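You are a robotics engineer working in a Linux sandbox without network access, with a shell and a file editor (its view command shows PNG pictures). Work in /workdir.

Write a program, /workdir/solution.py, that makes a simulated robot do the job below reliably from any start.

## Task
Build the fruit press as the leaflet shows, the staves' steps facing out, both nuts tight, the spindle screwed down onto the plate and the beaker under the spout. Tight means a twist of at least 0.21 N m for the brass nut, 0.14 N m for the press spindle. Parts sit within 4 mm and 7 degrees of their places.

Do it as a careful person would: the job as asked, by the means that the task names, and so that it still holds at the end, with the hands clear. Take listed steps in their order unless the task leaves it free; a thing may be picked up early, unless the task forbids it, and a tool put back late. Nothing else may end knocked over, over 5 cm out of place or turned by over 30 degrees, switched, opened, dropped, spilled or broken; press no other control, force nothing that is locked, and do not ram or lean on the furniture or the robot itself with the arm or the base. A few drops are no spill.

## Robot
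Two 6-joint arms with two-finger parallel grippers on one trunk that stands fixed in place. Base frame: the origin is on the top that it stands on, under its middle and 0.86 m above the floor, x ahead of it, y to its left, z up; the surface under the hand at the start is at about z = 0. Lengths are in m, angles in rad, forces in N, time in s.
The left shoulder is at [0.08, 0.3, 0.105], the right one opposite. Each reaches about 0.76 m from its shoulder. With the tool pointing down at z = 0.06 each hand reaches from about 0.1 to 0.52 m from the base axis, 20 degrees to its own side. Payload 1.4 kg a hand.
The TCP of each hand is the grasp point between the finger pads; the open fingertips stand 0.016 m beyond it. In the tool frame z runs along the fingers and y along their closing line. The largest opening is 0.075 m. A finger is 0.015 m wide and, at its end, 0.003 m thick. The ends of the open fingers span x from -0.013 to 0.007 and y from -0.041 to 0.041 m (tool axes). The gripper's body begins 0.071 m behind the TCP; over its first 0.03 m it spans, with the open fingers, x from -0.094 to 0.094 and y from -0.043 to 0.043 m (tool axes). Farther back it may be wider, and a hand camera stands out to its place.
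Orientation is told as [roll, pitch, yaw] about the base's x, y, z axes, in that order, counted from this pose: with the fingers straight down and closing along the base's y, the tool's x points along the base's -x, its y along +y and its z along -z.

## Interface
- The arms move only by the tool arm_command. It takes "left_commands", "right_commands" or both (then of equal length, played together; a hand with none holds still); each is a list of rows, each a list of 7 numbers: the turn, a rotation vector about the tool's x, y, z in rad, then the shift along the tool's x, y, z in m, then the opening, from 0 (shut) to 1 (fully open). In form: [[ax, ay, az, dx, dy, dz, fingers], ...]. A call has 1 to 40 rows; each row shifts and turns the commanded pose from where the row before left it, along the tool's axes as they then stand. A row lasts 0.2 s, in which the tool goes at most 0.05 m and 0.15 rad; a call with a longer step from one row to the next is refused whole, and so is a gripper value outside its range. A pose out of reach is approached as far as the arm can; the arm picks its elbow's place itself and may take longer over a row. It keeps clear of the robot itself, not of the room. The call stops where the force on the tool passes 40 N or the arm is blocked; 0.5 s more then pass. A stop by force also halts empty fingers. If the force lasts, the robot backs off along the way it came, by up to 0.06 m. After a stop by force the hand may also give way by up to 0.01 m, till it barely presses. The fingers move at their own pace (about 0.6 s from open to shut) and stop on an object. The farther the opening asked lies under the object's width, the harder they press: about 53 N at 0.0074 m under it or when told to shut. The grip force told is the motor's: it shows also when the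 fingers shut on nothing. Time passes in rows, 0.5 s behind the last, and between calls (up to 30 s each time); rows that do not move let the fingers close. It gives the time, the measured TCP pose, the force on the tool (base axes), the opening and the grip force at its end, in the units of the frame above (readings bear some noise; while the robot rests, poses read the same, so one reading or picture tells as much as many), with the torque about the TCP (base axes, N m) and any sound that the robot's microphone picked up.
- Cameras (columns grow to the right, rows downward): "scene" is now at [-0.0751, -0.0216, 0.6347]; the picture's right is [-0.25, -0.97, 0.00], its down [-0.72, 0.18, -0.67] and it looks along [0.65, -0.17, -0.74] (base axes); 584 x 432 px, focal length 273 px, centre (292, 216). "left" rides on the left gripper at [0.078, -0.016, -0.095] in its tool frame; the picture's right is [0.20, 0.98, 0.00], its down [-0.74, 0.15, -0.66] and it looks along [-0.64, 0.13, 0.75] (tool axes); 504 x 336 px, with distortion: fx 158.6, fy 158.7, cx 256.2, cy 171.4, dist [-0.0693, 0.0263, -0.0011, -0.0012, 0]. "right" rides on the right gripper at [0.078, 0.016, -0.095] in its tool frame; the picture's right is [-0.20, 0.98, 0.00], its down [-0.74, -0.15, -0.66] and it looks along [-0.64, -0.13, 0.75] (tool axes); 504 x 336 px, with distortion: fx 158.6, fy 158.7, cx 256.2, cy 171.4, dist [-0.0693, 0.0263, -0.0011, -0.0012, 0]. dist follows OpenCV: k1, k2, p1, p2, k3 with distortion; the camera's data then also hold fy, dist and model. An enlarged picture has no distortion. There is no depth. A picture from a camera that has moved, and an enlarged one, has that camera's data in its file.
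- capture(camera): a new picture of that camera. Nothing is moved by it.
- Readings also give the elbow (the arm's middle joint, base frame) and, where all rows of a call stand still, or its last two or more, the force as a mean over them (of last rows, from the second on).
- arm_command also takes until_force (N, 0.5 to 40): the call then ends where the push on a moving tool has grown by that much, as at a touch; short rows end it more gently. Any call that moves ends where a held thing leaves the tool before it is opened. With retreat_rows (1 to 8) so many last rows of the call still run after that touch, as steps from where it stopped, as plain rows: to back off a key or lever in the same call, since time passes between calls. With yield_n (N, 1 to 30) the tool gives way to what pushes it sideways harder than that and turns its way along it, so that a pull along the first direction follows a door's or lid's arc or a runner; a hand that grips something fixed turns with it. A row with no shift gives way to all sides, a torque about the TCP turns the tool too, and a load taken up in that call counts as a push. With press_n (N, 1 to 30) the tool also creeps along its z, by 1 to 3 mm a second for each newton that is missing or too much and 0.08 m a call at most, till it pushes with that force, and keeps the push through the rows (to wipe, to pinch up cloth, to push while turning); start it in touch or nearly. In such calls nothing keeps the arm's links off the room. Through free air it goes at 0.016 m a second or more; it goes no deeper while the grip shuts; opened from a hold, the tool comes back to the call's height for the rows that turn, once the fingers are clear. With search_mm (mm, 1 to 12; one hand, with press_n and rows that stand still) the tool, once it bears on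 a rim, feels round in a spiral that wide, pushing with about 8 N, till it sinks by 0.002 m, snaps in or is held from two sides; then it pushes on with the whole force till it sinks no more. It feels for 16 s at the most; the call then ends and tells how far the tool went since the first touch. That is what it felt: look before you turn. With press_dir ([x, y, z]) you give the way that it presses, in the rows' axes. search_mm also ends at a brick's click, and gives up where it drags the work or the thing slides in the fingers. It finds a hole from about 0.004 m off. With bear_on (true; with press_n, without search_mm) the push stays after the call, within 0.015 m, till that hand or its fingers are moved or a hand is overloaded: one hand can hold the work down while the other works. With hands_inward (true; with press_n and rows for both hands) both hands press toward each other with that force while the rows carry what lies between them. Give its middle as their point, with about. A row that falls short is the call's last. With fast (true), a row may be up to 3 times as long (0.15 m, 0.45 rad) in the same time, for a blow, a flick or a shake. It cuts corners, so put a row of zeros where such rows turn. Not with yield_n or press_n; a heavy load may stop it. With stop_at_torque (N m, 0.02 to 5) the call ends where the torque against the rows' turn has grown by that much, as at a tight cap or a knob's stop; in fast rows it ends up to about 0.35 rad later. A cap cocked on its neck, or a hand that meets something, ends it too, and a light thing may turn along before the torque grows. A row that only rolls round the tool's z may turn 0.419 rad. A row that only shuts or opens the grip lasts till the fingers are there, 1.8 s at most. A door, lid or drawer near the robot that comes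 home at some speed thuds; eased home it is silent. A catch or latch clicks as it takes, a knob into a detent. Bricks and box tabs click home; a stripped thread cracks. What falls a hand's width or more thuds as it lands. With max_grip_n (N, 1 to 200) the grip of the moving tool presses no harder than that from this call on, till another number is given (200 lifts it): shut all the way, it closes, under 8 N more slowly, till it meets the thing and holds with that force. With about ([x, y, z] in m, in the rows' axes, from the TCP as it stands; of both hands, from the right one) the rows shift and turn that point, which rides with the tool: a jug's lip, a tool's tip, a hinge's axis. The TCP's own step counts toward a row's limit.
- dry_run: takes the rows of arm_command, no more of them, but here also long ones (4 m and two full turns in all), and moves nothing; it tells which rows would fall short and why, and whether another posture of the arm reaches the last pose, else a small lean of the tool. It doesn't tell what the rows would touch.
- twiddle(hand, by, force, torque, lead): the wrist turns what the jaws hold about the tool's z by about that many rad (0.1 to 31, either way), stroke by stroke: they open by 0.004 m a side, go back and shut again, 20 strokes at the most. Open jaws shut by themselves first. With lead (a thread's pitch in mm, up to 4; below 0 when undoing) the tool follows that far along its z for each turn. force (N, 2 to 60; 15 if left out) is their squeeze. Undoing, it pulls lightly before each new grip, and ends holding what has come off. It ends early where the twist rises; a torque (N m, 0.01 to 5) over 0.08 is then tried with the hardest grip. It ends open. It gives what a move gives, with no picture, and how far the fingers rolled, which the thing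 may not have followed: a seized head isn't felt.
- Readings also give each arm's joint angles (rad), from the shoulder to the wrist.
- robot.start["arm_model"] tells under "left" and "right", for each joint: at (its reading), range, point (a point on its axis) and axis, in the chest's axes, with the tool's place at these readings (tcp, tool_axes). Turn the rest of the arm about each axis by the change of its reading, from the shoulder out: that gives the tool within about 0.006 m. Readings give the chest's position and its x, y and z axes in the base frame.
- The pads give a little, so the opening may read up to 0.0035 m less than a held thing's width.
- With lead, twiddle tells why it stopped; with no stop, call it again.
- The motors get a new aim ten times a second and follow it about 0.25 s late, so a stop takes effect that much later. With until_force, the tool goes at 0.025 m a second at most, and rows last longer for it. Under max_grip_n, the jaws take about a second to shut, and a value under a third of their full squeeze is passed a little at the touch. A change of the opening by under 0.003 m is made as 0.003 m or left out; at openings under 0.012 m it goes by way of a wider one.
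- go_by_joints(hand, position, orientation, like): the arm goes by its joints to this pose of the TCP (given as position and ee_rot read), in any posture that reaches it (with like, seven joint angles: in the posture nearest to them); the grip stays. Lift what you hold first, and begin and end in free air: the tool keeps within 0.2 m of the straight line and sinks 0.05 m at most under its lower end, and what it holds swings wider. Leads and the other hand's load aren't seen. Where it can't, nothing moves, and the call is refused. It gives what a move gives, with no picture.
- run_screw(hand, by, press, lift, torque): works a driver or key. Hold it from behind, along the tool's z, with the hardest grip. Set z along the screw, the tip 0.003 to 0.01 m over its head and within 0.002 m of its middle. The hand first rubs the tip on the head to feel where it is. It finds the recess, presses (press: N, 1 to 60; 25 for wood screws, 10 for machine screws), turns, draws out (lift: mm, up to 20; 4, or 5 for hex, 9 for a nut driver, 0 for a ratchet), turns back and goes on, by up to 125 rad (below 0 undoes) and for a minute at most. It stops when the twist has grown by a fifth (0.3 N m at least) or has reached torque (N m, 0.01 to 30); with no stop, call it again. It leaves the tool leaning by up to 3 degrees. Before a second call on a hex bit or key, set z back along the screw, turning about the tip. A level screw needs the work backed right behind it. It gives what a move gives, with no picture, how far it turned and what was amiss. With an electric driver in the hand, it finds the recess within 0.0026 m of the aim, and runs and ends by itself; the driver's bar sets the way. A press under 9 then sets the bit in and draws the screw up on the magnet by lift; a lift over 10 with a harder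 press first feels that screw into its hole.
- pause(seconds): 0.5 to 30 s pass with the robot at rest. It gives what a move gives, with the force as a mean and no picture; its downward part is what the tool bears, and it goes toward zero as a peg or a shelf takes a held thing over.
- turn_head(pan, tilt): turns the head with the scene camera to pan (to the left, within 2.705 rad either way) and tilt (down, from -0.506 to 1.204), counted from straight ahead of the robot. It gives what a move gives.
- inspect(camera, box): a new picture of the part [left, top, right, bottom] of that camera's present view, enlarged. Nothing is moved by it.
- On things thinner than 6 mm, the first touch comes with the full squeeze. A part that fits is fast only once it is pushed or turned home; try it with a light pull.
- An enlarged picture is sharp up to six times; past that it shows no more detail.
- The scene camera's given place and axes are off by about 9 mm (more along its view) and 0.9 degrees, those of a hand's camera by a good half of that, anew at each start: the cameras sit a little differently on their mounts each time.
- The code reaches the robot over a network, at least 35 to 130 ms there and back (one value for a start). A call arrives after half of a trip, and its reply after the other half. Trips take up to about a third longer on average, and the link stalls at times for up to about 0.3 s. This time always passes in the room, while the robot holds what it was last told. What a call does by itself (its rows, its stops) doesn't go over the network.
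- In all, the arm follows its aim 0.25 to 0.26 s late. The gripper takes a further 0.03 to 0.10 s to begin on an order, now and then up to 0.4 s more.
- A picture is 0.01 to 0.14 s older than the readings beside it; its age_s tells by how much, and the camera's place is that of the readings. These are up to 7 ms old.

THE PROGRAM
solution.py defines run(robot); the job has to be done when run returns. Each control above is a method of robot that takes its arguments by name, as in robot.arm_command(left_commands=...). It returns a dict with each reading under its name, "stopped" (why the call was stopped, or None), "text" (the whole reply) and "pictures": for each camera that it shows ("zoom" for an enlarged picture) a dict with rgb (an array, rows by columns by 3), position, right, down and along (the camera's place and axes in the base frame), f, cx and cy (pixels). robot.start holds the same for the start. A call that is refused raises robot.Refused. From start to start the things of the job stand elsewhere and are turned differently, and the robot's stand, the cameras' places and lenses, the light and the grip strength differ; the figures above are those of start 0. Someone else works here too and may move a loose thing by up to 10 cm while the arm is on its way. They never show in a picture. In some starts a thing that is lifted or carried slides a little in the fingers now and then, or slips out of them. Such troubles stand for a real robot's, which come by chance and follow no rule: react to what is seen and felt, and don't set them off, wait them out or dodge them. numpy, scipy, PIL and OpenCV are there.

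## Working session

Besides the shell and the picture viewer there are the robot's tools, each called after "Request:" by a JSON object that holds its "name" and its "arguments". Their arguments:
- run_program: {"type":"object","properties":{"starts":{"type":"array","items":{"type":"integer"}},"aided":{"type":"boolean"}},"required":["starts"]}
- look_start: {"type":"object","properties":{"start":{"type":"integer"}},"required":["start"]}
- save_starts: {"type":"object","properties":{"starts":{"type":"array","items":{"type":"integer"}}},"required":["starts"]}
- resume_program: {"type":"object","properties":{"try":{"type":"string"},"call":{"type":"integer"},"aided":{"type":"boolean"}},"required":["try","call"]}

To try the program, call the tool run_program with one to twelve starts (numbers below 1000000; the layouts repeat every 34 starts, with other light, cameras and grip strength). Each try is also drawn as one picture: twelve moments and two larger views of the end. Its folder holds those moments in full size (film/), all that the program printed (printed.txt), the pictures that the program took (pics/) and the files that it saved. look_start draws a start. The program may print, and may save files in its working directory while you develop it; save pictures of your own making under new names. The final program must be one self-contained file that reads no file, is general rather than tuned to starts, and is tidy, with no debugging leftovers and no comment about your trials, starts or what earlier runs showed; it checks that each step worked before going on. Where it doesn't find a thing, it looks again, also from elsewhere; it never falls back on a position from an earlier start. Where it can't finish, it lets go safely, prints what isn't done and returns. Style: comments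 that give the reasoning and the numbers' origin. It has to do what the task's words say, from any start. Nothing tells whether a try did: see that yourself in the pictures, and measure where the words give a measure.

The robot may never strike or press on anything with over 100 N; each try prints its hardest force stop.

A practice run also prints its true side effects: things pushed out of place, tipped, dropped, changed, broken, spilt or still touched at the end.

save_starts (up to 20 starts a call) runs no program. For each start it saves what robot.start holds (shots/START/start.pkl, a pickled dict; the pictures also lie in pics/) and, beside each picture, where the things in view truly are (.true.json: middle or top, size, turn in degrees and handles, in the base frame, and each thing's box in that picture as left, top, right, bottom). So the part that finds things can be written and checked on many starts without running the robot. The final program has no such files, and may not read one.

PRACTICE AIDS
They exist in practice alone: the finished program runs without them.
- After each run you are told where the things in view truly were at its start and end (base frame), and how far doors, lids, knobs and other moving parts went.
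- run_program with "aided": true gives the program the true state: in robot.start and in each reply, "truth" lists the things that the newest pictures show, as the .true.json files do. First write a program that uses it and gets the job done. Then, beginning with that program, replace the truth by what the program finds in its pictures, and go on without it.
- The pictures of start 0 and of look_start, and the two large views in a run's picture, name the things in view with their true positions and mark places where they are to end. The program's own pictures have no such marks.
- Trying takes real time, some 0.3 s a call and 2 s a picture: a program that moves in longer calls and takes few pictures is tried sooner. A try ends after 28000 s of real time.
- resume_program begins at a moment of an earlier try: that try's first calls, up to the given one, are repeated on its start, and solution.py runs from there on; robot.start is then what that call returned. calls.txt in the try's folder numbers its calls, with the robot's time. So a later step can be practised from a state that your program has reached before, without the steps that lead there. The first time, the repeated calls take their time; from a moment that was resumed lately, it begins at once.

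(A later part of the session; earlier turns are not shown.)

```bash
cd /workdir && cat src/f_bench.py src/h_eyes.py
```

```text
# ---------------------------------------------------------------- finding the things

# The ways in which a part can rest: which of its directions points down, and after how many
# degrees about the upright it looks the same again (0: always). The spindle leans on knob and tip.
UPRIGHT = (0, 0, -1)
RESTS = {"stave": [(UPRIGHT, 360), ((1, 0, 0), 360), ((-1, 0, 0), 360), ((0, 1, 0), 360), ((0, -1, 0), 360)],
         "hoop": [(UPRIGHT, 180)],
         "sieve": [(UPRIGHT, 0), ((1, 0, 0), 360)],
         "plate": [(UPRIGHT, 0), ((0.67, 0, 0.74), 360)],
         "beam": [(UPRIGHT, 180), ((1, 0, 0), 360)],
         "nut": [(UPRIGHT, 0), ((1, 0, 0), 360), ((0, 0, 1), 0)],
         "spindle": [((*polar(0.968, roll), -0.25), 360) for roll in (0, 30)] + [((0, 0, 1), 60)],
         "beaker": [(UPRIGHT, 0), ((1, 0, 0), 360)]}
# A nut may also stand propped against a mat's edge.
USUAL_RESTS = {"nut": [*RESTS["nut"][:2], ((1, 0, -0.9), 360)], "spindle": RESTS["spindle"]}
# An outline that lies on its thing has an edge under 0.5 to 0.9 of its length, a misplaced one under 0.3.
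SEEN, WELL_SEEN = 0.35, 0.58
# Clutter is easily taken for the outlines of these, so they have to show a further sign.
SIGNS = {"nut": View.brass, "spindle": View.thread, "stave": View.wood, "beam": View.paint}
LEANS = np.array([(0, 0)] + [polar(np.tan(a * DEG), d) for a in (4, 8, 12, 16, 21, 27) for d in range(0, 360, 20)])


def level(turn_degrees, shift_mm):
    """The spread of a thing that stands flat on something known."""
    return spread((0, 0, turn_degrees), (shift_mm, shift_mm, 0))


def resting(down):
    """The turn that makes this direction of a part point down."""
    down = unit(np.array(down, float))
    return pose(turn(unit(np.cross(down, -UP) + [1e-9, 0, 0]) * np.arccos(-down[2])))


def sign(thing, view, poses):
    return SIGNS[thing.name](view, poses) if thing.name in SIGNS else np.ones(len(poses))


def likeness(thing, views):
    """1 where any of the views shows the thing's sign at least half clearly, down to 0 where none does."""
    return min(2 * max(sign(thing, view, (inv(view.camera.pose) @ thing.pose)[None])[0] for view in views), 1)


class Bench:
    """The things on the bench and the cameras that see them."""

    def __init__(self, robot):
        self.robot, self.belief = robot, Belief()
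        belief = self.belief
        self.arms = {hand: Arm(belief, hand, robot.start) for hand in SIDE}
        self.head = Frame(belief, None, camera_pose(robot.start["pictures"]["scene"]), np.zeros(6))
        self.cameras = {"scene": self.head, **{hand: arm.camera for hand, arm in self.arms.items()}}
        self.stand = Thing(belief, "stand", stand_shape())
        self.mats = [Thing(belief, "mat", mat_shape(side), 1, 2.5) for side in SIDE]
        stave, nut = stave_shape(), nut_shape()
        self.staves = [Thing(belief, "stave", stave) for _ in range(10)]
        self.hoop = Thing(belief, "hoop", hoop_shape(), 2)
        self.sieve = Thing(belief, "sieve", sieve_shape(), ROUND)
        self.plate = Thing(belief, "plate", plate_shape(), ROUND)
        self.beam = Thing(belief, "beam", beam_shape(), 2)
        self.nuts = [Thing(belief, "nut", nut, ROUND, 1.3) for _ in range(2)]
        self.spindle = Thing(belief, "spindle", spindle_shape(), 6, 1.5)
        self.beaker = Thing(belief, "beaker", beaker_shape(), ROUND)
        self.parts = [*self.staves, self.hoop, self.sieve, self.plate, self.beam, self.beaker, self.spindle, *self.nuts]
        self.fixed = [self.stand, *self.mats]
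        self.surroundings = surroundings_shape()

    def scenery(self, berth=0):
        return [(self.surroundings, self.mats[0].pose)] * self.mats[0].found + [(trunk_shape(berth), np.eye(4))]

    def heights(self):
        """A map of what things can rest on, in squares of 2 mm from x = 0 and y = -0.8 m on."""
        top = np.zeros((800, 400), np.float32)
        layers = [(apply(thing.pose, solid.corners), solid) for thing in self.fixed + self.parts
                  if thing.found and (thing in self.fixed or thing.parent in self.fixed) for solid in thing.shape.solids]
        for corners, solid in sorted(layers, key=lambda layer: layer[0][:, 2].max()):
            outline = cv2.convexHull(np.rint((corners[:, :2] + [0, 0.8]) / (2 * MM)).astype(np.int32))
            cv2.drawContours(top, [outline], 0, float(corners[:, 2].max()), 2 if solid.bore > 0.02 else -1)
        return lambda p: top[np.rint(p[..., 1] / (2 * MM) + 400).astype(int).clip(0, 799),
                             np.rint(p[..., 0] / (2 * MM)).astype(int).clip(0, 399)]

    @staticmethod
    def settled(thing, poses, height_at):
        """The poses let down onto what is under them, leaning so that their middle lies lowest."""
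        middle = thing.shape.middle()
        low = thing.shape.edges[thing.shape.edges[:, 6] == 0, :3] - middle
        heights = low @ poses[0, 2, :3]
        low = low[heights < heights.min() + min(0.3 * np.ptp(heights), 6 * MM)]
        low = low[::1 + len(low) // 40] @ np.swapaxes(poses[:, :3, :3], 1, 2)
        centres = poses[:, :3, :] @ np.r_[middle, 1]
        ground = height_at(low + centres[:, None])
        needed = ((ground - low[..., 2])[..., None] - low[..., :2] @ LEANS.T).max(1)
        lean = LEANS[(needed + 0.002 * norm(LEANS, axis=1)).argmin(1)] * (np.ptp(ground, axis=1) > MM)[:, None]
        centres[:, 2] = needed.min(1)
        return pose(turn(np.c_[lean[:, 1], -lean[:, 0], 0 * lean[:, 0]]) @ poses[:, :3, :3], centres) @ shift(*-middle)

    def in_sight(self, points, eyes, ignored):
        """For each eye, which of the points no solid hides."""
        seen = np.ones((len(eyes), len(points)), bool)
        for shape, T in [solid for frame in self.belief.frames if frame not in ignored for solid in frame.solids()]:
            local = apply(inv(T), points)
            seen &= [~shape.hides(local, eye) for eye in apply(inv(T), eyes)]
        return seen

    def open_to(self, view, thing, places):
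        """The places that nothing hides. Where other brass or the mash shows, a nut could not be told."""
        eye = view.camera.pose[:3, 3]
        for part, height, radius in [(self.beam, BUSH_HEIGHT, 22), (self.sieve, MASH_HEIGHT, 48),
                                     *((nut, 8, 16) for nut in self.nuts)]:
            if thing in self.nuts and part.found:
                decoy = Balls(np.r_[apply(part.pose, UP * height * MM), radius * MM][None])
                places = places[~decoy.hides(2 * places - eye, eye)]
        return places[self.in_sight(places, [eye], [part for part in self.parts if part.parent is thing])[0]]

    def candidates(self, thing, views, rests, area, step, height_at, yaws=None):
        """The poses in the area at which the views show most of the thing's outline."""
        middle, radius, low, high = thing.shape.middle(), thing.shape.radius(), area.min(0), area.max(0)
        grid = np.mgrid[low[0]:high[0]:step, low[1]:high[1]:step, 0:1].reshape(3, -1).T
        grid[:, 2] = height_at(grid)
        grid = grid[clearance(np.c_[grid + 0.02 * UP, 0 * grid[:, 0]][:, None], self.scenery(), MM) > -0.03]
        scored = []
        for down, period in rests:
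            lying = resting(down) @ shift(*-middle)
            places = grid - UP * min(apply(lying, solid.corners)[:, 2].min() for solid in thing.shape.solids)
            count = int(period * DEG * radius / (1.5 * step)) + 1
            for view in views:
                back = inv(view.camera.pose)
                here = self.open_to(view, thing, places[view.holds(apply(back, places))])
                for yaw in (np.arange(count) * period * DEG / count if yaws is None else yaws) if len(here) else ():
                    turned = rot_z(yaw) @ lying
                    poses = pose(back[:3, :3] @ turned[:3, :3], apply(back, here + turned[:3, 3]))
                    poses = poses[sign(thing, view, poses) > 0.35]
                    if len(poses):
                        central = pose(poses[0, :3, :3], poses[:, :3, 3].mean(0))
                        outline = Outline(view, thing.shape, central, [(thing.shape, central)], 0, whole=True)
                        poses = poses[np.argsort(-outline.scores(poses, 0.7 * step, 17))[:len(poses) // 12 + 20]]
                        score = outline.scores(poses, 0.7 * step) * sign(thing, view, poses)
                        scored += [(score[i], view.camera.pose @ poses[i]) for i in np.argsort(-score)[:40]]
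        best = []
        for _, T in sorted(scored, key=lambda pair: -pair[0])[:600]:
            if len(best) < 8 and all(abs(apply(T, thing.shape.corners()) - apply(B, thing.shape.corners())).max()
                                     > 0.6 * radius for B in best):
                best.append(T)
        return best

    def best_fit(self, thing, views, guesses, faith=1.0):
        """Keep the guess, a pose with its spread, that fits best; gives how well."""
        before, best = self.belief.saved(), (0.0, self.belief.saved())
        for T, sigma in guesses:
            thing.put(None, T, np.zeros(6))
            thing.loosen(sigma, pivot=apply(T, thing.shape.middle()))
            support, length = self.belief.fit(views, [thing], faith).get(thing, (0, 0))
            if thing in self.staves:
                support = min(support, 1.2 * self.belief.weakest(views, thing))
            score = support * length / (length + 5) * likeness(thing, views)
            if score > best[0] and self.has_room(thing):
                best = score, self.belief.saved()
            self.belief.restore(before)
        thing.found = best[0] > SEEN
        self.belief.restore(best[1] if thing.found else before)
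        return best[0]

    def has_room(self, thing):
        """False where it would lie inside another thing, or is that thing itself."""
        points = apply(thing.pose, thing.shape.edges[:, :3] * 0.9 + 0.1 * thing.shape.middle())
        others = [(other.shape, other.pose) for other in self.fixed + self.parts if other.found and other is not thing]
        gaps = clearance(np.c_[points, 0 * points[:, 0]][:, None], others + self.scenery(), MM)
        stand = apply(inv(thing.pose) @ self.stand.pose, self.stand.shape.edges[:, :3])
        around_post = thing in self.staves and np.sum(thing.shape.distance(stand, 0 * stand[:, 0], MM) < -4 * MM) > 3
        if np.mean(gaps < -0.4 * MM) > 0.4 or np.mean(gaps < -2.5 * MM) > 0.1 or around_post:
            return False
        return not any(
            other.found and other is not thing and norm(other.corners().mean(0) - points.mean(0)) < 0.013
            for other in self.parts if other.name == thing.name)

    def guesses(self, thing, views, rests, area):
        """The best candidates, each let down onto what is under it, with its spread."""
        height_at, rng = self.heights(), self.belief.rng
        step, middle = np.clip(thing.shape.radius() / 10, 3 * MM, 5 * MM), thing.shape.middle()
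        guesses = []
        for T in self.candidates(thing, views, rests, area, step, height_at)[:8 if thing.name in SIGNS else 4]:
            T = T @ shift(*middle)
            view = max(views, key=lambda v: -norm(v.pixels((inv(v.camera.pose) @ T)[:3, 3]) - v.size / 2))
            back = inv(view.camera.pose)
            for sigma, slack in ((spread((0, 0, 6), 5), 2 * MM), (spread((0, 0, 2), 1.5), MM)):
                level = nudged(T, rng.normal(size=(250, 6)) * sigma)
                poses = back @ self.settled(thing, level @ shift(*-middle), height_at)
                outline = Outline(view, thing.shape, poses[0], [(thing.shape, poses[0])], 0, whole=True)
                score = outline.scores(poses, slack) * (0.3 + sign(thing, view, poses)).clip(0, 1)
                T = level[score.argmax()]
            rest = view.camera.pose @ poses[score.argmax()]
            if abs(rest[2, :3]).max() > 0.9999:
                guesses.append((rest, spread((2, 2, 4), (3, 3, 1))))
            elif thing not in self.nuts or np.ptp(height_at(cloud(T[:3, 3], 0.012))) > MM:
                guesses.append((rest, spread(8, (5, 5, 3))))
        return guesses

    def search(self, thing, views, area, hints=()):
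        """Find a part that rests anywhere among the points of the area, or sticks near one of the hinted poses.
        The odd ways of lying are easily mistaken, so they are only thought of after a fall."""
        before, rests = self.belief.saved(), RESTS[thing.name]
        guesses = [(T, spread((3, 3, 8), (2, 2, 5))) for T in hints]
        for some in (USUAL_RESTS.get(thing.name, rests[:1]), rests):
            self.belief.restore(before)
            thing.found = False
            guesses += self.guesses(thing, views, some, area)
            score = self.best_fit(thing, views, guesses)
            if not thing.fell and (score > WELL_SEEN or thing not in self.staves):
                break
        return score

    def find_stand(self, view):
        self.stand.found = False
        guesses = self.candidates(self.stand, [view], [(UPRIGHT, 0)], np.array([(0.2, -0.35), (0.6, 0.35)]), 7 * MM,
                                  lambda p: 0, np.arange(-40, 41, 5) * DEG)
        return self.best_fit(self.stand, [view], [(T, level(4, 30)) for T in guesses[:3]], 0.005) > SEEN

    def find_mat(self, views, mat, side, racked):
        """Try a mat, with the parts racked on it, at several places on that side of the stand."""
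        before, tries = self.belief.saved(), []
        for ahead in (0.04, 0.015, 0.065, -0.01, 0.09):
            mat.put(self.stand, shift(ahead, side * 0.272), spread((0, 0, 1.5), (10, 6, 0)), self.stand.pose[:3, :3])
            mat.hand_to(None)
            for part, place in racked.items():
                part.put(mat, place, level(0.7, 0.7))
            fits = [self.belief.fit(views, [mat, *racked], faith) for faith in (0.001, 0.02)][-1]
            supports, lengths = np.reshape(list(fits.values()), (-1, 2)).T
            tries.append((supports @ lengths / (lengths.sum() + 20), self.belief.saved()))
            self.belief.restore(before)
        self.belief.restore(max(tries, key=lambda pair: pair[0])[1])

    def find_mats(self, views):
        """The stand lies between two mats. The staves stand between rails; hoop and beam lie on ledges."""
        left, right = self.mats
        self.belief.fit(views, [self.stand], 0.02)
        self.find_mat(views, left, 1, {stave: shift((i // 5 - 0.5) * 0.067, (2 - i % 5) * 0.052, MAT_TOP * MM)
                                       for i, stave in enumerate(self.staves)})
        self.find_mat(views, right, -1, {self.beam: shift(0.0335, 0, 0.022)})
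        self.hoop.put(left, shift(-0.1465, 0.04, 0.02), level(2, 1.5))
        self.belief.fit(views, [self.hoop], 0.02)
        return self.belief.fit(views, [thing for thing in self.fixed + self.parts if thing.found])


# ---------------------------------------------------------------- looking

# A hand this high clears any part that lies about unseen.
OVER_ALL = 0.13


def cloud(centre, radius):
    """Points spread through a cube."""
    return centre + radius * np.array(list(itertools.product((-1, 0, 1), repeat=3)))


class Eyes(Motion):
    def __init__(self, robot):
        super().__init__(robot)
        self.lost, self.seats = [], {}

    def picture(self, name, box):
        picture = self.ask("inspect", camera=name, box=[int(v) for v in box])["pictures"]["zoom"]
        if name in self.arms:
            arm = self.arms[name]
            arm.moved_to(inverse(name, camera_pose(picture) @ inv(arm.mount)))
        return View(picture, self.cameras[name])

    def box_around(self, name, points, things, framed=True):
        """The part of a camera's picture that holds the points; None where it sees few of them."""
        lens, camera = self.robot.start["pictures"][name], self.cameras[name].pose
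        size = np.array(lens["rgb"].shape[1::-1])
        points = np.r_[points, (points + points.mean(0)) / 2]
        local = apply(inv(camera), points)
        flat = local[:, :2] / np.maximum(local[:, 2:], 0.001)
        k1, k2 = lens.get("dist", (0, 0))[:2]
        r2 = (flat ** 2).sum(1, keepdims=True)
        uv = flat * (1 + k1 * r2 + k2 * r2 ** 2) * lens["f"] + [lens["cx"], lens["cy"]]
        seen = (r2[:, 0] < 3.5) & ((uv > 0) & (uv < size)).all(1) & self.in_sight(points, [camera[:3, 3]], things)[0]
        if seen.mean() < 0.2:
            return None
        low, high = uv[r2[:, 0] < 5].min(0).clip(0, size), uv[r2[:, 0] < 5].max(0).clip(0, size)
        half = size / 2 * np.clip(((high - low + 6) / size).max(), 1 / 6, 1)
        middle = np.clip((low + high) / 2, half, size - half)
        return np.rint(np.r_[middle - half, middle + half] if framed else np.r_[low, high])

    def views_of(self, points, things, names=None):
        boxes = {name: self.box_around(name, points, things) for name in names or self.cameras}
        return [self.picture(name, box) for name, box in boxes.items() if box is not None]

    def unsettle(self, thing, times):
        """Allow for a thing's having been pushed or rolled a little, or having slid between the fingers."""
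        if isinstance(thing.parent, Arm):
            pinch = thing.parent.pose @ PINCH
            thing.loosen(times * spread((0.6, 2.5, 0.6), (1.5, 0.3, 1.5)), pinch[:3, :3], pinch[:3, 3])
        else:
            thing.loosen(times * (level(1, 3) if thing in self.fixed else spread((1, 1, 2), (2.5, 2.5, 1))))
        if thing is self.spindle and not thing.parent:
            thing.loosen(times * spread((0, 0, 6), 0), thing.pose[:3, :3])

    def shows(self, thing, views, fits, trust=0.5):
        """How well it fits; the less of it is in view, the more that is taken on trust.
        A loose nut's outline is so vague that it would fit the grain of the bench, too."""
        support, length = fits.get(thing, (0, 0))
        if length and thing in self.nuts and not thing.parent:
            support *= likeness(thing, views)
        return (support * length + trust * 20) / (length + 20)

    def trace(self, views, thing):
        """Lay a thing's outline roughly onto the views, farther afield if need be; gives how well it fits."""
        before, best = self.belief.saved(), (-1.0, None)
        for times in (0, 1, 3):
            self.unsettle(thing, times)
            for arm in self.arms.values():
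                arm.strain(min(3 * times, 4))
            support = self.shows(thing, views, self.belief.fit(views, [thing], 0.05), 0.5 - times / 6) - 0.035 * np.sqrt(times)
            if support > best[0] and (times < 3 or self.has_room(thing)):
                best = support, self.belief.saved()
            self.belief.restore(before)
            if best[0] > WELL_SEEN:
                break
        self.belief.restore(best[1])
        return best[0]

    def confirm(self, views, wanted, others=()):
        """Fit the things to the views. Gives those of the wanted that are not where they should be;
        if there are any, nothing is learnt."""
        before = self.belief.saved()
        missing = [thing for thing in wanted if self.trace(views, thing) < SEEN]
        if missing:
            self.belief.restore(before)
        else:
            self.belief.fit(views, [*wanted, *others])
        return missing

    def watch(self, wanted, points, names=None):
        """Look closely at the points, to place the wanted things and their neighbours exactly."""
        middle = points.mean(0)
        others = [thing for thing in self.belief.frames if isinstance(thing, Thing) and thing.found
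                  and thing not in wanted and thing.roughness < 2
                  and norm(thing.corners().mean(0) - middle) < thing.shape.radius() + 0.05]
        missing = self.confirm(self.views_of(points, wanted, names), wanted, others)
        if missing:
            wider = np.concatenate([points] + [thing.corners() for thing in missing])
            missing = self.confirm(self.views_of(middle + 1.3 * (wider - middle), wanted), wanted, others)
        if missing:
            self.lost += missing
            raise Trouble("the %s is not where it should be" % missing[0].name)

    def lookouts(self, arm, point, near, far, margin, slant=1.0):
        """Clear postures in which the hand's camera sees the point beyond its fingertips."""
        rng, count = self.belief.rng, 2500
        heading, roll = rng.uniform(-np.pi, np.pi, (2, count))
        eyes = (shift(*point) @ rot_z(heading) @ rot_y(rng.uniform(0.1, slant, count)) @ FINGERS_DOWN @ rot_z(roll)
                @ pose(place=-UP * rng.uniform(near, far, (count, 1))) @ rot_y(rng.uniform(0.2, 0.35, count)))
        tools = eyes @ shift(*-arm.mount[:3, 3])
        postures = arm.posture_for(tools[tools[:, 2, 3] > OVER_ALL])
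        postures = postures[(freedom(postures) > 0.12) & (postures[:, 1] > PARK[1]) & (abs(postures[:, 0]) < 1.4)][:80]
        if not len(postures):
            return postures
        return postures[self.room(arm, postures, arm.width, self.obstacles(arm), margin, True) >= margin]

    def attend(self, arm, point, near=0.15, slant=1.45, other=None):
        """Bring an idle hand's camera to where it sees the point from another side than the other
        camera does, which is the head's unless given. False where there is no room for that."""
        postures = self.lookouts(arm, point, near, near + 0.12, 0.04, slant)
        if len(postures):
            eyes = (arm.frames_at(postures)[6] @ arm.mount)[:, :3, 3]
            around = [thing for thing in self.parts if norm(thing.corners().mean(0) - point) < 0.01]
            seen = self.in_sight(cloud(point, 0.015), eyes, [arm, *arm.fingers.values(), *around]).mean(1)
            across = norm(np.cross(unit(eyes - point), unit((other or self.head).pose[:3, 3] - point)), axis=1)
            effort = norm(eyes - point, axis=1) * (3 + norm(postures - arm.posture, axis=1))
            self.travel(arm, postures[(seen ** 2 * (across + 0.1) / np.sqrt(effort)).argmax()], 0.03)
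        return len(postures) > 0

    def survey(self):
        """Raise both arms out of the head's view and find the stand, the mats and the larger parts."""
        for arm in self.arms.values():
            raised = np.array([arm.posture[0], -0.2, 1.7, 1.2, np.pi / 2, 0])
            self.send(arm, self.paced(arm, [arm.posture, raised, PARK]))
        for pan, tilt in ((0.0, 0.95), (0.15, 0.85), (-0.15, 1.05)):
            self.take_in(self.ask("turn_head", pan=pan, tilt=tilt))
            picture = self.ask("capture", camera="scene")["pictures"]["scene"]
            told = camera_pose(picture)
            self.head.put(None, told, spread(1.2, (8, 8, 14)), told[:3, :3])
            if self.find_stand(View(picture, self.head)):
                break
        else:
            raise Trouble("the stand is not to be seen")
        views = self.sweep("scene", self.work_area())
        self.find_mats(views)
        for part in (self.sieve, self.plate, self.beaker):
            self.search(part, views, self.work_area())

    def work_area(self):
        return apply(self.stand.pose, cloud((-0.1, 0, 0.04), np.array([0.27, 0.47, 0.04])))

    def sweep(self, name, points):
        """Enlarged pictures that cover the points, overlapping by about the size of a part."""
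        box = self.box_around(name, points, self.belief.frames, False)
        if box is None:
            return []
        size = np.array(self.robot.start["pictures"][name]["rgb"].shape[1::-1])
        tile, overlap = (size // 4, 34) if name == "scene" else (size // 3, 45)
        counts = np.ceil((box[2:] - box[:2] - tile).clip(0) / (tile - overlap)).astype(int) + 1
        places = [(np.arange(n) - (n - 1) / 2) for n in counts]
        corners = (box[:2] + box[2:] - tile) / 2 + np.array(list(itertools.product(*places))) * (tile - overlap)
        return [self.picture(name, np.r_[corner, corner + tile]) for corner in corners.clip(0, size - tile)]

    def calibrate(self, arm):
        """Learn the errors of the arm and its camera by looking at the stand from unlike postures."""
        ring = apply(self.stand.pose, cloud((0, 0, RING_TOP * MM), np.array([0.08, 0.08, 0.03])))
        nearby = [part for part in self.parts if part.found and part.roughness == 1
                  and (inv(self.stand.pose) @ part.pose)[1, 3] * SIDE[arm.hand] > 0]
        visited, good = [PARK], 0
        self.park(self.other(arm))
        for _ in range(12):
            margin = 0.035 if good > 1 else 0.07
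            postures = self.lookouts(arm, ring.mean(0), 0.2, 0.36, margin)
            if not len(postures):
                continue
            novelty = cdist(postures * [2, 2, 2, 1.5, 1.5, 0.8], np.array(visited) * [2, 2, 2, 1.5, 1.5, 0.8])
            visited.append(postures[(novelty.min(1) - 0.35 * novelty[:, -1]).argmax()])
            arm.opening = (0.02, 0.05)[good % 2]
            self.travel(arm, visited[-1], margin)
            if not self.confirm(self.views_of(cloud(ring.mean(0), 0.09) if good < 2 else ring, self.belief.frames,
                                              [arm.hand]), [self.stand]):
                good += 1
                if good < 6:
                    things, points = nearby, np.concatenate([part.corners() for part in nearby])
                else:
                    things, points = list(arm.fingers.values()), cloud(arm.pose[:3, 3], 0.03)
                self.confirm(self.views_of(points, things, [arm.hand]), [], things)
                if good == 7:
                    return
        raise Trouble("the %s hand's camera does not make out the stand" % arm.hand)

    def review(self, wanted, hints=()):
        """See that what is loose still lies where it did, and find again what does not."""
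        known = [thing for thing in [self.stand, *self.parts]
                 if thing.found and thing not in self.seats and not isinstance(thing.parent, Arm)]
        views = self.views_of(np.concatenate([thing.corners() for thing in known]), self.belief.frames, ["scene"])
        before = self.belief.saved()
        fits = self.belief.fit(views, known)
        self.belief.restore(before)
        missing = self.lost + wanted[:not any(thing.found for thing in wanted)]
        for thing in known:
            if thing not in missing and self.shows(thing, views, fits) < SEEN:
                closer = self.views_of(cloud(thing.corners().mean(0), thing.shape.radius()), [thing], ["scene"])
                missing += self.confirm(closer, [thing])
        if missing:
            self.find(list(dict.fromkeys(missing)), hints)
        self.lost = []
        if not any(thing.found for thing in wanted):
            wanted[0].fell = True
            raise Trouble("the %s is nowhere to be seen" % wanted[0].name)

    def nearest_arm(self, point):
        return min((arm for arm in self.arms.values() if not arm.held), key=lambda arm: norm(shoulder(arm.hand) - point))

    def find(self, things, hints=(), looks=25):
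        """Look for the things where they last were, then with the head's camera and then, place by
        place, with the hands' cameras. What is part of the press moves with the stand."""
        for arm in self.arms.values():
            self.park(arm)
        if self.stand in things and self.confirm(self.views_of(self.stand.corners(), self.belief.frames), [self.stand]):
            if not self.find_stand(View(self.ask("capture", camera="scene")["pictures"]["scene"], self.head)):
                raise Trouble("the stand is not to be seen")
            self.watch([self.stand], self.stand.corners())
        last = {thing: (thing if thing.pose[:3, 3].any() else self.mats[thing is not self.beaker]).corners().mean(0)
                for thing in things if thing in self.parts and thing not in self.seats}
        for thing in last:
            thing.found = thing.found and self.examine(thing, [thing.pose])
        holder = [self.mats[1].pose @ shift(HOLDER[0] * MM, HOLDER[1] * MM, MAT_TOP * MM) @ rot_z(a * DEG)
                  for a in (0, 20, 40)]
        hints = {thing: [*hints, *holder * (thing is self.spindle)] for thing in last}
        stops = list(apply(self.mats[0].pose, np.mgrid[-0.21:0.04:3j, -0.72:0.18:8j, 0.02:1].reshape(3, -1).T))
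        area, name = self.work_area(), "scene"
        for _ in range(looks):
            views = self.sweep(name, area) if not all(thing.found for thing in last) else []
            for thing in [t for t in last if not t.found and views and self.search(t, views, area, hints[t]) > SEEN]:
                thing.found = self.examine(thing, hints[thing])
            missing = [place for thing, place in last.items() if not thing.found]
            if not missing or not stops:
                return
            stop = stops.pop(cdist(stops, missing).min(1).argmin())
            arm = self.nearest_arm(stop)
            self.park(self.other(arm))
            self.attend(arm, stop, 0.22, 0.7)
            area, name = cloud(stop, np.array([0.09, 0.09, 0.01])), arm.hand

    def examine(self, thing, hints):
        """Make sure of a find, and of the way it lies, by looking at it closely from two sides."""
        point, radius = thing.corners().mean(0), thing.shape.radius()
        arm = self.nearest_arm(point)
        self.park(self.other(arm))
        self.attend(arm, point, 0.2, 0.7)
        views = self.views_of(cloud(point, radius), [thing], ["scene", arm.hand])
        # The small parts often lie where a shoulder half hides them from the head.
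        least, choices = (SEEN, (views, views[1:])) if thing.roughness > 1 else (0.45, (views,))
        if not any(some and self.search(thing, some, cloud(point, 0.025), hints) > least for some in choices):
            return False
        self.attend(arm, point, 0.2, 1.0, arm.camera)
        return not self.confirm(self.views_of(thing.corners(), [thing], [arm.hand]), [thing])
```

```bash
cd /workdir && cat src/i_plan.py src/g_motion.py
```

```text
# ---------------------------------------------------------------- choosing how to carry a part

# A grip is the tool's pose in the part's axes, the part's width there and a liking from 0 to 1.
# A place is the list of poses that a part passes on its way in: the first in free air, the last at rest.
Grip = collections.namedtuple("Grip", "tool width liking")
Move = collections.namedtuple("Move", "score arm grip place home")
# The fingers come in by so much wider than the part, and from so high; they leave with less to spare.
SPARE, HOVER, RELEASE = 15 * MM, 25 * MM, 8 * MM


def grips(point, headings, tilts, best_tilt, width, liking=1.0):
    """Grips at a point (mm). The fingers lean from straight down toward a heading (degrees), and
    close across it. The hand's camera hangs under them, or rides on top where the tilt is negative."""
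    return [Grip(shift(*np.multiply(point, MM)) @ rot_z(heading * DEG) @ rot_y(-tilt * DEG) @ FINGERS_DOWN @ inv(PINCH),
                 width * MM, liking / (1 + ((tilt - best_tilt) / 50) ** 2)) for heading in headings for tilt in tilts]


# The wrist cannot point straight down at the press's height, so all grips are tilted.
GRIPS = {
    "stave": (grips((3, 0, 73), (90, -90), [*range(-30, 65, 5), -90, -60, -45, 80, 100, 120], 28, 8.7)
              + grips((2, 0, 72), (0, 180), range(-30, 61, 10), 30, 23.8, 0.5)
              + [grip for side in (1, -1) for x, z, liking in ((3, 50, 0.3), (5, 58, 0.2), (5, 35, 0.15), (5, 18, 0.1))
                 for grip in grips((-side * x, 0, z), (90 - 90 * side,), range(40, 141, 10), 60, 23.8, liking)
                 + grips((-side * x, 0, z), (90 + 90 * side,), range(-120, -29, 15), -45, 23.8, liking)]
              + [grip for side in (1, -1) for z, liking in ((52, 0.3), (25, 0.1))
                 for grip in grips((0, -6 * side, z), (90 * side,), range(45, 136, 15), 60, 14.8, liking)
                 + grips((0, -6 * side, z), (-90 * side,), range(-120, -29, 15), -45, 14.8, liking)]),
    "hoop": grips((0, 69, 8), (90, -90), range(-40, 56, 5), 25, 7.6),
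    "sieve": grips((0, 39.9, 76), (0, 180), range(-20, 81, 10), 35, 3.4),
    "plate": grips((0, 0, 28), (0,), range(-45, 81, 5), 30, 22),
    "beam": ([grip for y, liking in ((0, 1.0), (14, 0.9), (28, 0.8), (50, 0.5))
              for grip in grips((0, y, 9), (90, -90), range(10, 66, 5), 40, 28.4, liking)]
             + grips((0, 0, 26.5), range(0, 180, 15), range(30, 51, 5), 35, 24.2, 0.4)
             + [grip._replace(tool=rot_y(np.pi / 2) @ grip.tool) for y in (-32, -24, 24, 32)
                for grip in grips((-8.9, y, 3), (90, -90), range(0, 46, 15), 20, 17.8, 0.6)]),
    "nut": (grips((0, 0, 12), (0,), [-120, -105, -90, -75, -60, *range(-45, 101, 5), 115, 125], 40, 28.2)
            + grips((0, 0, 12), (7.5,), range(-42, 0, 5), 40, 28.2)
            + grips((0, 0, 4), (0,), [*range(-150, -40, 15), 120, 135, 150], 0, 28.2)
            + [grip._replace(tool=rot_x(np.pi / 2) @ grip.tool) for grip in grips((0, 7, 7), (0, 180), (0,), 0, 14, 0.3)]),
    "spindle": (grips((0, 0, 83), range(0, 60, 15), range(-120, 121, 10), 60, 50)
                + [grip for z in (25, 54) for side in (1, -1)
                   for grip in grips((0, 0, z), range(0, 60, 15), side * np.arange(40, 141, 10), 0, 11, z / 100)]),
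    "beaker": (grips((0, 0, 32), (0,), [-120, -90, -70, *range(-60, 71, 10), 90, 120], 30, 54)
               + grips((0, 25.4, 35), (0, 180), range(-40, 51, 10), 25, 3.2, 0.6)),
}


def high(thing, table):
    """The grips by which a part can be put in. The low ones only serve to turn it over."""
    return [grip for grip in table if (grip.tool @ PINCH)[2, 3] > {"stave": 60, "nut": 8, "spindle": 70}.get(thing.name, -9) * MM]


def from_above(T, height=HOVER):
    return np.stack([shift(z=height) @ T, T], -3)


class Planner(Eyes):
    def spare(self):
        """Where no grip is found, the fingers' room to spare shrinks along with the berth."""
        return SPARE * self.berth / BERTH

    def ease(self, arm, thing, places, table, spare):
        """For each place, each of the thing's alike turns and each grip of the table: from 0, where
        the arm cannot do it, to the grip's liking, where joints and fingers have room to spare."""
        tools = np.moveaxis(places[:, :, None, None] @ thing.alike[:, None] @ np.array([g.tool for g in table]), 1, 3)
        postures = arm.posture_for(tools)
        widths, likings = np.array([grip[1:] for grip in table]).T
        score, obstacles = np.zeros(tools.shape[:3]), self.obstacles(arm, [thing], True)
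        for width in set(widths):
            ok = (freedom(postures).min(-1) > 0) & (widths == width)
            if ok.any():
                free = freedom(arm.readings_at(postures[ok])).min(-1)
                room = np.concatenate([self.room(arm, some, width + spare, obstacles, 4 * MM) for some in np.array_split(
                    postures[ok].reshape(-1, 6), 1 + ok.sum() // 200)]).reshape(len(free), -1).min(-1)
                score[ok] = (1 - np.exp((0.04 - free).clip(None, 0) / 0.12)) * np.sqrt(room.clip(0) / (4 * MM))
                # Reaching far across is disliked, and so is a posture that has failed before.
                first = postures[ok][:, 0]
                score[ok] *= (1 - 0.4 * (first[:, 0] - 0.7).clip(0)) * 0.2 ** (cdist(first, arm.barred) < 0.25).sum(1)
        return score * likings

    def holds(self, thing):
        """For each arm the grips by which it has the thing or could take it, liked as they are easy."""
        if isinstance(thing.parent, Arm):
            return {thing.parent: [Grip(inv(thing.value), thing.parent.width, 1.0)]}
        table, holds = GRIPS[thing.name], {}
        lift = 2 * HOVER if thing is self.spindle and lean_of(thing.pose) < 0.5 else HOVER
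        for arm in self.arms.values():
            ease = self.ease(arm, thing, from_above(thing.pose, lift)[None], table, self.spare())[0].T
            holds[arm] = [Grip(thing.alike[e.argmax()] @ grip.tool, grip.width, e.max())
                          for grip, e in zip(table, ease) if e.any()]
        return holds

    def best_move(self, thing, holds, places, worth=None):
        """The easiest move to one of the places; those with a worth are stops on the way."""
        best = Move(0.0, None, None, None, False)
        for arm, table in holds.items():
            table = high(thing, table) if worth is None else table
            if table and len(places):
                score = self.ease(arm, thing, places, table, RELEASE if worth is None else SPARE)
                score *= 1 if worth is None else worth[:, None, None]
                p, a, g = np.unravel_index(score.argmax(), score.shape)
                if score.max() > best.score:
                    best = Move(score.max(), arm, table[g], places[p] @ thing.alike[a], worth is None)
        return best

    def spots(self, thing):
        """Free, flat places where the thing can be set down, upright or the way it last lay.
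        A nut that lay upside down is righted by way of its side."""
        rng, height_at, count = self.belief.rng, self.heights(), 2500
        downs = [down for down, _ in RESTS[thing.name]]
        lay = thing.down if isinstance(thing.parent, Arm) else -thing.pose[2, :3]
        last = np.argmax([(thing.alike[:, :3, :3] @ down @ lay).max() for down in downs])
        # What it may stand on is lowered out of the way; loose parts have to be kept off however flat they are.
        obstacles = ([(shape, shift(z=-0.02) @ T) for shape, T in self.obstacles(self.arms["left"], [thing])[:-1]]
                     + [(part.shape, part.pose) for part in self.parts if part.found and part is not thing])
        skin = thing.shape.skin()[::4]
        spots = []
        for down in downs[:last + 1] if thing.round else {downs[0], downs[last]}:
            lying = resting(down) @ shift(*-thing.shape.middle())
            corners = np.concatenate([apply(lying, solid.corners) for solid in thing.shape.solids])
            footprint = np.mgrid[-1:1:9j, -1:1:9j, 0:1].reshape(3, -1).T * (abs(corners).max(0) + 8 * MM)
            floors = pose(place=rng.uniform((0.14, -0.42, 0), (0.46, 0.42, 0), (count, 3))) @ rot_z(rng.uniform(0, 7, count))
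            ground = height_at(footprint @ np.swapaxes(floors[:, :3, :3], 1, 2) + floors[:, None, :3, 3])
            floors[:, 2, 3] = ground[:, 0] - corners[:, 2].min()
            poses = floors[(np.ptp(ground, axis=1) < MM) & (ground[:, 0] < (BOARD_TOP + 1) * MM)][:500] @ lying
            clear = clearance(moved_balls(poses, skin), obstacles, 0.014, -1) >= 0.014 if len(poses) else []
            spots += list(poses[clear][:max(240 // len(thing.alike), 25)])
        return from_above(np.reshape(spots, (-1, 4, 4)))

    def onward(self, thing, spots, places, usable):
        """For each spot, how easily one of the usable grips then takes the thing on to one of the places.
        To save time, only the twelve best of the grips that suit a sample of the spots are tried on all."""
        worth = np.zeros(len(spots))
        for arm in self.arms.values() if len(spots) and len(places) else ():
            ease = self.ease(arm, thing, places, usable, RELEASE).max((0, 1))
            suits = self.ease(arm, thing, spots[::10], usable, SPARE).any((0, 1))
            table = [usable[i]._replace(liking=ease[i]) for i in np.argsort(-ease * (suits + 0.01))[:12] if ease[i] > 0]
            if table:
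                worth = np.maximum(worth, self.ease(arm, thing, spots, table, SPARE).max((1, 2)))
        return worth

    def plan(self, things, places):
        """Which of the things to move next, and how: straight to one of the places or, where that is
        awkward, to a spot from which another grip or the other arm does better."""
        holds = {thing: self.holds(thing) for thing in things}
        moves = {thing: self.best_move(thing, holds[thing], places) for thing in things}
        chosen = max(things, key=lambda thing: moves[thing].score)
        if moves[chosen].score > 0.2:
            return chosen, moves[chosen]
        # The detour is spent on the one that is least likely to go straight anywhere else.
        likings = {thing: [grip.liking for table in holds[thing].values() for grip in table] for thing in things}
        thing = max(things, key=lambda thing: (min(max(likings[thing], default=0), 0.25), -sum(likings[thing])))
        spots = self.spots(thing)
        worth = self.onward(thing, spots, places, high(thing, GRIPS[thing.name]))
        relay = self.best_move(thing, holds[thing], spots[worth > 0], worth[worth > 0])
        if moves[chosen].score > 0.3 * relay.score:
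            return chosen, moves[chosen]
        if not relay.score:
            # It takes two stops, as when a lying part has to be swung round before it can be stood up.
            near = spots[sum((self.ease(arm, thing, spots, table, SPARE).any((1, 2))
                              for arm, table in holds[thing].items() if table), 0 * worth) > 0]
            worth = self.onward(thing, near, spots[worth > 0.3 * worth.max(initial=0)][:40], GRIPS[thing.name])
            relay = self.best_move(thing, holds[thing], near[worth > 0], worth[worth > 0])
        if relay.score:
            return thing, relay
        # Before the next try it is looked at anew, and the hand may go closer to the arms' feet.
        self.lost += [thing] * (not thing.parent)
        self.berth = max(self.berth - 5, 10)
        raise Trouble("no grip takes the %s to its place" % thing.name)


# ---------------------------------------------------------------- moving

FULL_WIDTH = 0.075
# At this angle of the elbow only 4 mm of reach are left.
STRAIGHT_ELBOW = 0.5
# The robot halts a hand 10 to 25 mm from an arm's foot, as dry_run tells, by the side that it comes with.
BERTH = 25
# Leaning back, clear of the other arm and of the head's view, with the hand's camera facing the stand.
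PARK = np.array([-0.1, -0.9, 2.0, 1.15, 1.2, 0.0])


def between(A, B, stride=0.048):
    """Poses on the straight way from A to B, as many as the limits on a row ask for."""
    d = gap(A, B)
    count = int(max(norm(d[:3]) / 0.148, norm(d[3:]) / stride)) + 1
    return list(nudged(A, d * np.arange(1, count + 1)[:, None] / count))


def freedom(q):
    """Distance in rad from the joints' ends and from where the arm is hard to steer: with two of
    the wrist's axes in line, with the wrist over the arm's foot, or with the elbow nearly straight."""
    lift, fore, pitch = np.moveaxis(np.cumsum(q[..., 1:4], -1), -1, 0)
    out = UPPER_ARM * np.sin(lift) + FOREARM[0] * np.cos(fore) + FOREARM[2] * np.sin(fore) + WRIST * np.sin(pitch)
    steering = np.min([1.38 - abs(q[..., 4] - np.pi / 2), (out - 0.02) / 0.2, q[..., 2] - STRAIGHT_ELBOW], axis=0)
    return np.minimum(joint_room(q), np.nan_to_num(steering))


class Motion(Bench):
    def __init__(self, robot):
        super().__init__(robot)
        self.reply, self.berth = robot.start, BERTH

    def ask(self, control, **arguments):
        try:
            return getattr(self.robot, control)(**arguments)
        except self.robot.Refused as refusal:
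            raise Trouble("the robot refused a call: %s" % refusal)

    def take_in(self, reply):
        self.reply = reply
        for arm in self.arms.values():
            arm.read(reply)

    def other(self, arm):
        return next(a for a in self.arms.values() if a is not arm)

    @staticmethod
    def rows(arm, aims):
        """Rows that command these poses in turn, where a number sets the opening; and how they end."""
        rows, T, opening = [], arm.aim, arm.opening
        for aim in aims:
            if np.ndim(aim) == 0:
                opening, aim = float(aim), T
            for goal in between(T, aim):
                step, T = inv(T) @ goal, goal
                rows.append(np.r_[turn_of(step[:3, :3]), step[:3, 3], min(opening / FULL_WIDTH, 1)].round(9).tolist())
        return rows, T, opening

    def send(self, arm, aims, **options):
        """Where a call is stopped or falls short, the robot goes on from the measured pose."""
        rows, aim, arm.opening = self.rows(arm, aims)
        while rows:
            self.take_in(self.ask("arm_command", **{arm.hand + "_commands": rows[:40]}, **options))
            stop, rows = self.reply["stopped"], rows[40:]
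            if stop or "out of reach" in self.reply["text"]:
                arm.aim = aim = read_pose(self.reply, arm.hand)
                if stop or rows:
                    raise Stopped("the %s arm was stopped: %s" % (arm.hand, stop or "out of reach"))
        arm.aim = aim

    def anchor(self, arm):
        """Rows are relative, and the robot drops small shortfalls without a word: set the command outright."""
        aim = arm.aims_along(arm.posture[None])[0]
        angles = Rotation.from_matrix((aim @ FINGERS_DOWN)[:3, :3]).as_euler("xyz")
        with contextlib.suppress(Trouble):
            self.take_in(self.ask("go_by_joints", hand=arm.hand, position=aim[:3, 3].tolist(), orientation=angles.tolist(),
                                  like=np.insert(arm.readings, 2, 0).tolist()))
            arm.aim = read_pose(self.reply, arm.hand) if self.reply["stopped"] else aim

    @staticmethod
    def guided(arm, tools):
        """Aims that take the tool through these poses, as far as the joints allow."""
        postures = arm.posture_for(np.array(tools))
        postures = postures[np.minimum.accumulate(joint_room(arm.readings_at(postures))) > 0.02]
        return arm.aims_along(postures) if len(postures) else []

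    @staticmethod
    def paced(arm, corners):
        """Aims that go straight in joint space from corner to corner, easing in and out of each."""
        postures = []
        for a, b in zip(corners, corners[1:]):
            T = forward(arm.hand, np.linspace(a, b, 21))
            rows = [max(norm(d[:3]) / 0.135, norm(d[3:]) / 0.04, abs(b - a).max() / 20 / 0.18)
                    for d in map(gap, T, T[1:])]
            rows = np.r_[0, np.cumsum(rows)]
            pace = np.cumsum([0.4] + [1] * int(rows[-1] + 0.3) + [0.5, 0.15])
            share = np.interp(pace / pace[-1] * rows[-1], rows, np.linspace(0, 1, 21))
            postures += list(a + share[:, None] * (b - a))
        return arm.aims_along(np.array(postures))

    def obstacles(self, arm, without=(), parked=False):
        """All that the arm must keep off. The robot swerves on its own where the hands come close,
        so the other hand is given a wide berth."""
        other = self.other(arm)
        frames = other.frames_at(PARK) if parked else other.frames
        balls = np.r_[arm_balls(frames), moved_balls(frames[6], np.array([[0, 0, -0.07, 0.1]]))] + [0, 0, 0, 0.02]
        return ([(thing.shape, thing.pose) for thing in self.fixed + self.parts
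                 if thing.found and thing is not arm.held and thing not in without]
                + self.scenery(self.berth) + [(ball_shape(balls), np.eye(4))])

    def room(self, arm, postures, width, obstacles, reach, laden=False):
        """For each posture the gap between the obstacles and the arm, with its load if laden."""
        frames, balls = arm.frames_at(postures), hand_balls(arm.hand, width)
        if laden and arm.held:
            balls = np.r_[balls, moved_balls(arm.held.value, arm.held.shape.skin())]
        return clearance(np.concatenate([moved_balls(frames[6], balls), arm_balls(frames)[:, 3:]], 1), obstacles, reach)

    def route(self, arm, goal, margin):
        """Corners of a way in joint space that keeps the margin, except close to its two ends.
        The longer the search for one lasts, the less of the margin it asks for."""
        obstacles, rng, strictness = self.obstacles(arm), self.belief.rng, 1.0
        ends = np.array([arm.posture, goal])
        at_ends = self.room(arm, ends, arm.opening, obstacles, margin, True) - 1.5 * MM
        if at_ends[1] < -6 * MM:
            raise Trouble("something is in the %s arm's way" % arm.hand)

        def length(a, b):
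            return norm((b - a) * [0.45, 0.4, 0.35, 0.25, 0.2, 0.1], axis=-1)

        def free(a, b):
            way = np.linspace(a, b, int(length(a, b) / 0.012) + 3)
            needed = np.minimum((at_ends + 0.15 * strictness * length(ends, way[:, None])).min(1), strictness * margin)
            if arm.held is self.sieve and (arm.frames_at(way)[6] @ arm.held.value)[:, 2, 2].min() < np.cos(35 * DEG):
                return False
            return all((self.room(arm, way[k::3], arm.opening, obstacles, margin, True) >= needed[k::3]).all()
                       for k in (1, 2, 0))

        if free(*ends):
            return list(ends)
        trees = [[[ends[0]]], [[ends[1]]]]
        for k in range(900):
            strictness = np.interp(k, (200, 700), (1, 0.3))
            branch = trees[k % 2][rng.integers(len(trees[k % 2]))]
            corner = branch[-1] + rng.uniform(0, 0.7) ** 2 * (ends[1 - k % 2] - branch[-1])
            corner += rng.uniform(0, 0.35) * np.array([0, -0.6, -0.4, 0.1, 0, 0]) + rng.normal(size=6) * min(0.01 * k, 0.3)
            if k % 6 > 3:
                tool = arm.frames_at(branch[-1])[6] @ shift(z=-rng.uniform(0, 0.03))
                corner = arm.posture_for(shift(z=rng.uniform(0, 0.06)) @ nudged(tool, rng.normal(size=6) * spread(4, 4)))
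            if freedom(corner) > 0.05 and free(branch[-1], corner):
                trees[k % 2].append(branch + [corner])
                rest = min(trees[1 - k % 2], key=lambda other: length(other[-1], corner))
                if free(corner, rest[-1]):
                    way = (branch + [corner] + rest[::-1])[::-1 if k % 2 else 1]
                    for i in range(len(way) - 2, 0, -1):
                        if free(way[i - 1], way[i + 1]):
                            del way[i]
                    return way
        raise Trouble("the %s arm finds no clear way" % arm.hand)

    def rise(self, arm):
        """Go straight up until hand and load are clear and nothing is left between empty fingers.
        Where the wrist does not allow that, tip the hand or back away as well."""
        obstacles, best = self.obstacles(arm), (-1.0, None)
        pitch = joint_axes(arm.hand, arm.frames)[3]
        for tip, back in ((0, 0), (-3, 0), (0, 1), (-3, 1), (3, 0)):
            way = np.arange(0, 0.11, 0.01)[:, None] * np.r_[tip * pitch, UP - back * arm.pose[:3, 2]]
            tools = nudged(arm.pose, way)
            postures = arm.posture_for(tools)
            free = np.fmin(joint_room(arm.readings_at(postures)), postures[:, 2] - STRAIGHT_ELBOW)
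            postures = postures[np.minimum.accumulate(free) >= min(0.01, free[0])]
            rooms = np.array([self.room(arm, postures, share * arm.width, obstacles, 7 * MM, True)
                              for share in ((1,) if arm.held else (1, 0.5, 0))])
            if tip or back:
                rooms = rooms[:, np.minimum.accumulate(rooms[0]) >= min(rooms[0, 0], MM)]
            room = rooms.min(0)
            if room.max() > best[0]:
                best = room.max(), tools[room.argmax()] if room.argmax() else None
            if best[0] > 4 * MM:
                break
        if best[1] is not None:
            with contextlib.suppress(OutOfReach):
                self.lift(arm, best[1])

    def lift(self, arm, tool):
        """Slide up to a pose. Friction swallows up to 2 cm of a command that last went down."""
        self.slide(arm, shift(z=max(-arm.lead()[5], 0)) @ tool, stride=0.012)
        if self.miss(arm, tool)[5] > 12 * MM:
            self.slide(arm, tool, gain=0.4)

    def travel(self, arm, posture, margin=0.018):
        if np.isnan(posture).any():
            raise OutOfReach("the %s arm is too short" % arm.hand)
        self.rise(arm)
        if abs(posture - arm.posture).max() < 0.02:
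            return
        if joint_room(inverse(arm.hand, arm.aims_along(arm.posture[None])[0])) > 0.02:
            self.anchor(arm)
        corners = self.route(arm, posture, margin)
        aims = self.paced(arm, corners)
        arm.moved_to(arm.readings_at(corners[-2]))
        self.send(arm, aims)
        if norm(self.miss(arm, arm.frames_at(posture)[6])[3:]) > 0.035:
            raise Trouble("the %s arm did not get there" % arm.hand)

    def park(self, arm):
        if abs(arm.posture - PARK).max() > 0.1:
            self.travel(arm, PARK, 0.025)

    @staticmethod
    def miss(arm, tool, point=np.eye(4)):
        """The nudge, at a point given as a pose in the tool's axes, that takes the tool to that pose."""
        return gap(arm.pose @ point, tool @ point)

    def aimed(self, arm, tool, point=np.eye(4), gain=1.0):
        """The command that takes the tool there. It keeps the lead by which the present command
        overcomes the joints' friction, but no more than that can need, lest a push build up."""
        posture = arm.posture_for(nudged(arm.pose @ point, gain * self.miss(arm, tool, point)) @ inv(point))
        if np.isnan(posture).any():
            raise OutOfReach("the %s arm is too short" % arm.hand)
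        readings = arm.readings_at(posture)
        # A joint that turns back first has to cross its backlash.
        readings -= arm.slack_after(3 * (readings - arm.readings)) - arm.slack
        step = gap(forward(arm.hand, arm.readings) @ point, forward(arm.hand, readings) @ point)
        return nudged(arm.eased(20 * MM) @ point, step) @ inv(point)

    def slide(self, arm, tool, point=np.eye(4), stride=0.015, gain=1.0):
        """Go straight to a nearby pose of the tool."""
        self.send(arm, between(arm.aim, self.aimed(arm, tool, point, gain), stride))

    def settle(self, arm, tool, point, tolerance):
        """Correct until the point is within tolerance of its goal, sideways. The joints stick and
        then jump, so each round makes up only a part of the miss."""
        for _ in range(7):
            miss = self.miss(arm, tool, point)
            if norm(miss[3:5]) < tolerance and abs(miss[5]) < 1.5 * MM and norm(miss[:3]) < 1.3 * DEG:
                return
            self.slide(arm, tool, point, gain=np.array([0.5, 0.5, 0.5, 0.8, 0.8, 0.6]))

    def sink(self, arm, step, point, stride, swing=0.0):
        """Command a step down, then circle up to swing wide; gives by how much the point stayed behind.
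        The joints give way with about 0.35 N a mm, which keeps the push light."""
        goal = step @ arm.pose
        aim = self.aimed(arm, goal, point)
        circling = [shift(*polar(swing * k / 18, 60 * k)) @ aim for k in (*range(7, 19), 0)]
        self.send(arm, between(arm.aim, aim, stride) + (circling if swing else []))
        behind = -self.miss(arm, goal, point)[5]
        if behind > 4 * MM:
            self.send(arm, [shift(z=(arm.pose - goal)[2, 3] - MM) @ aim])
        return behind
```

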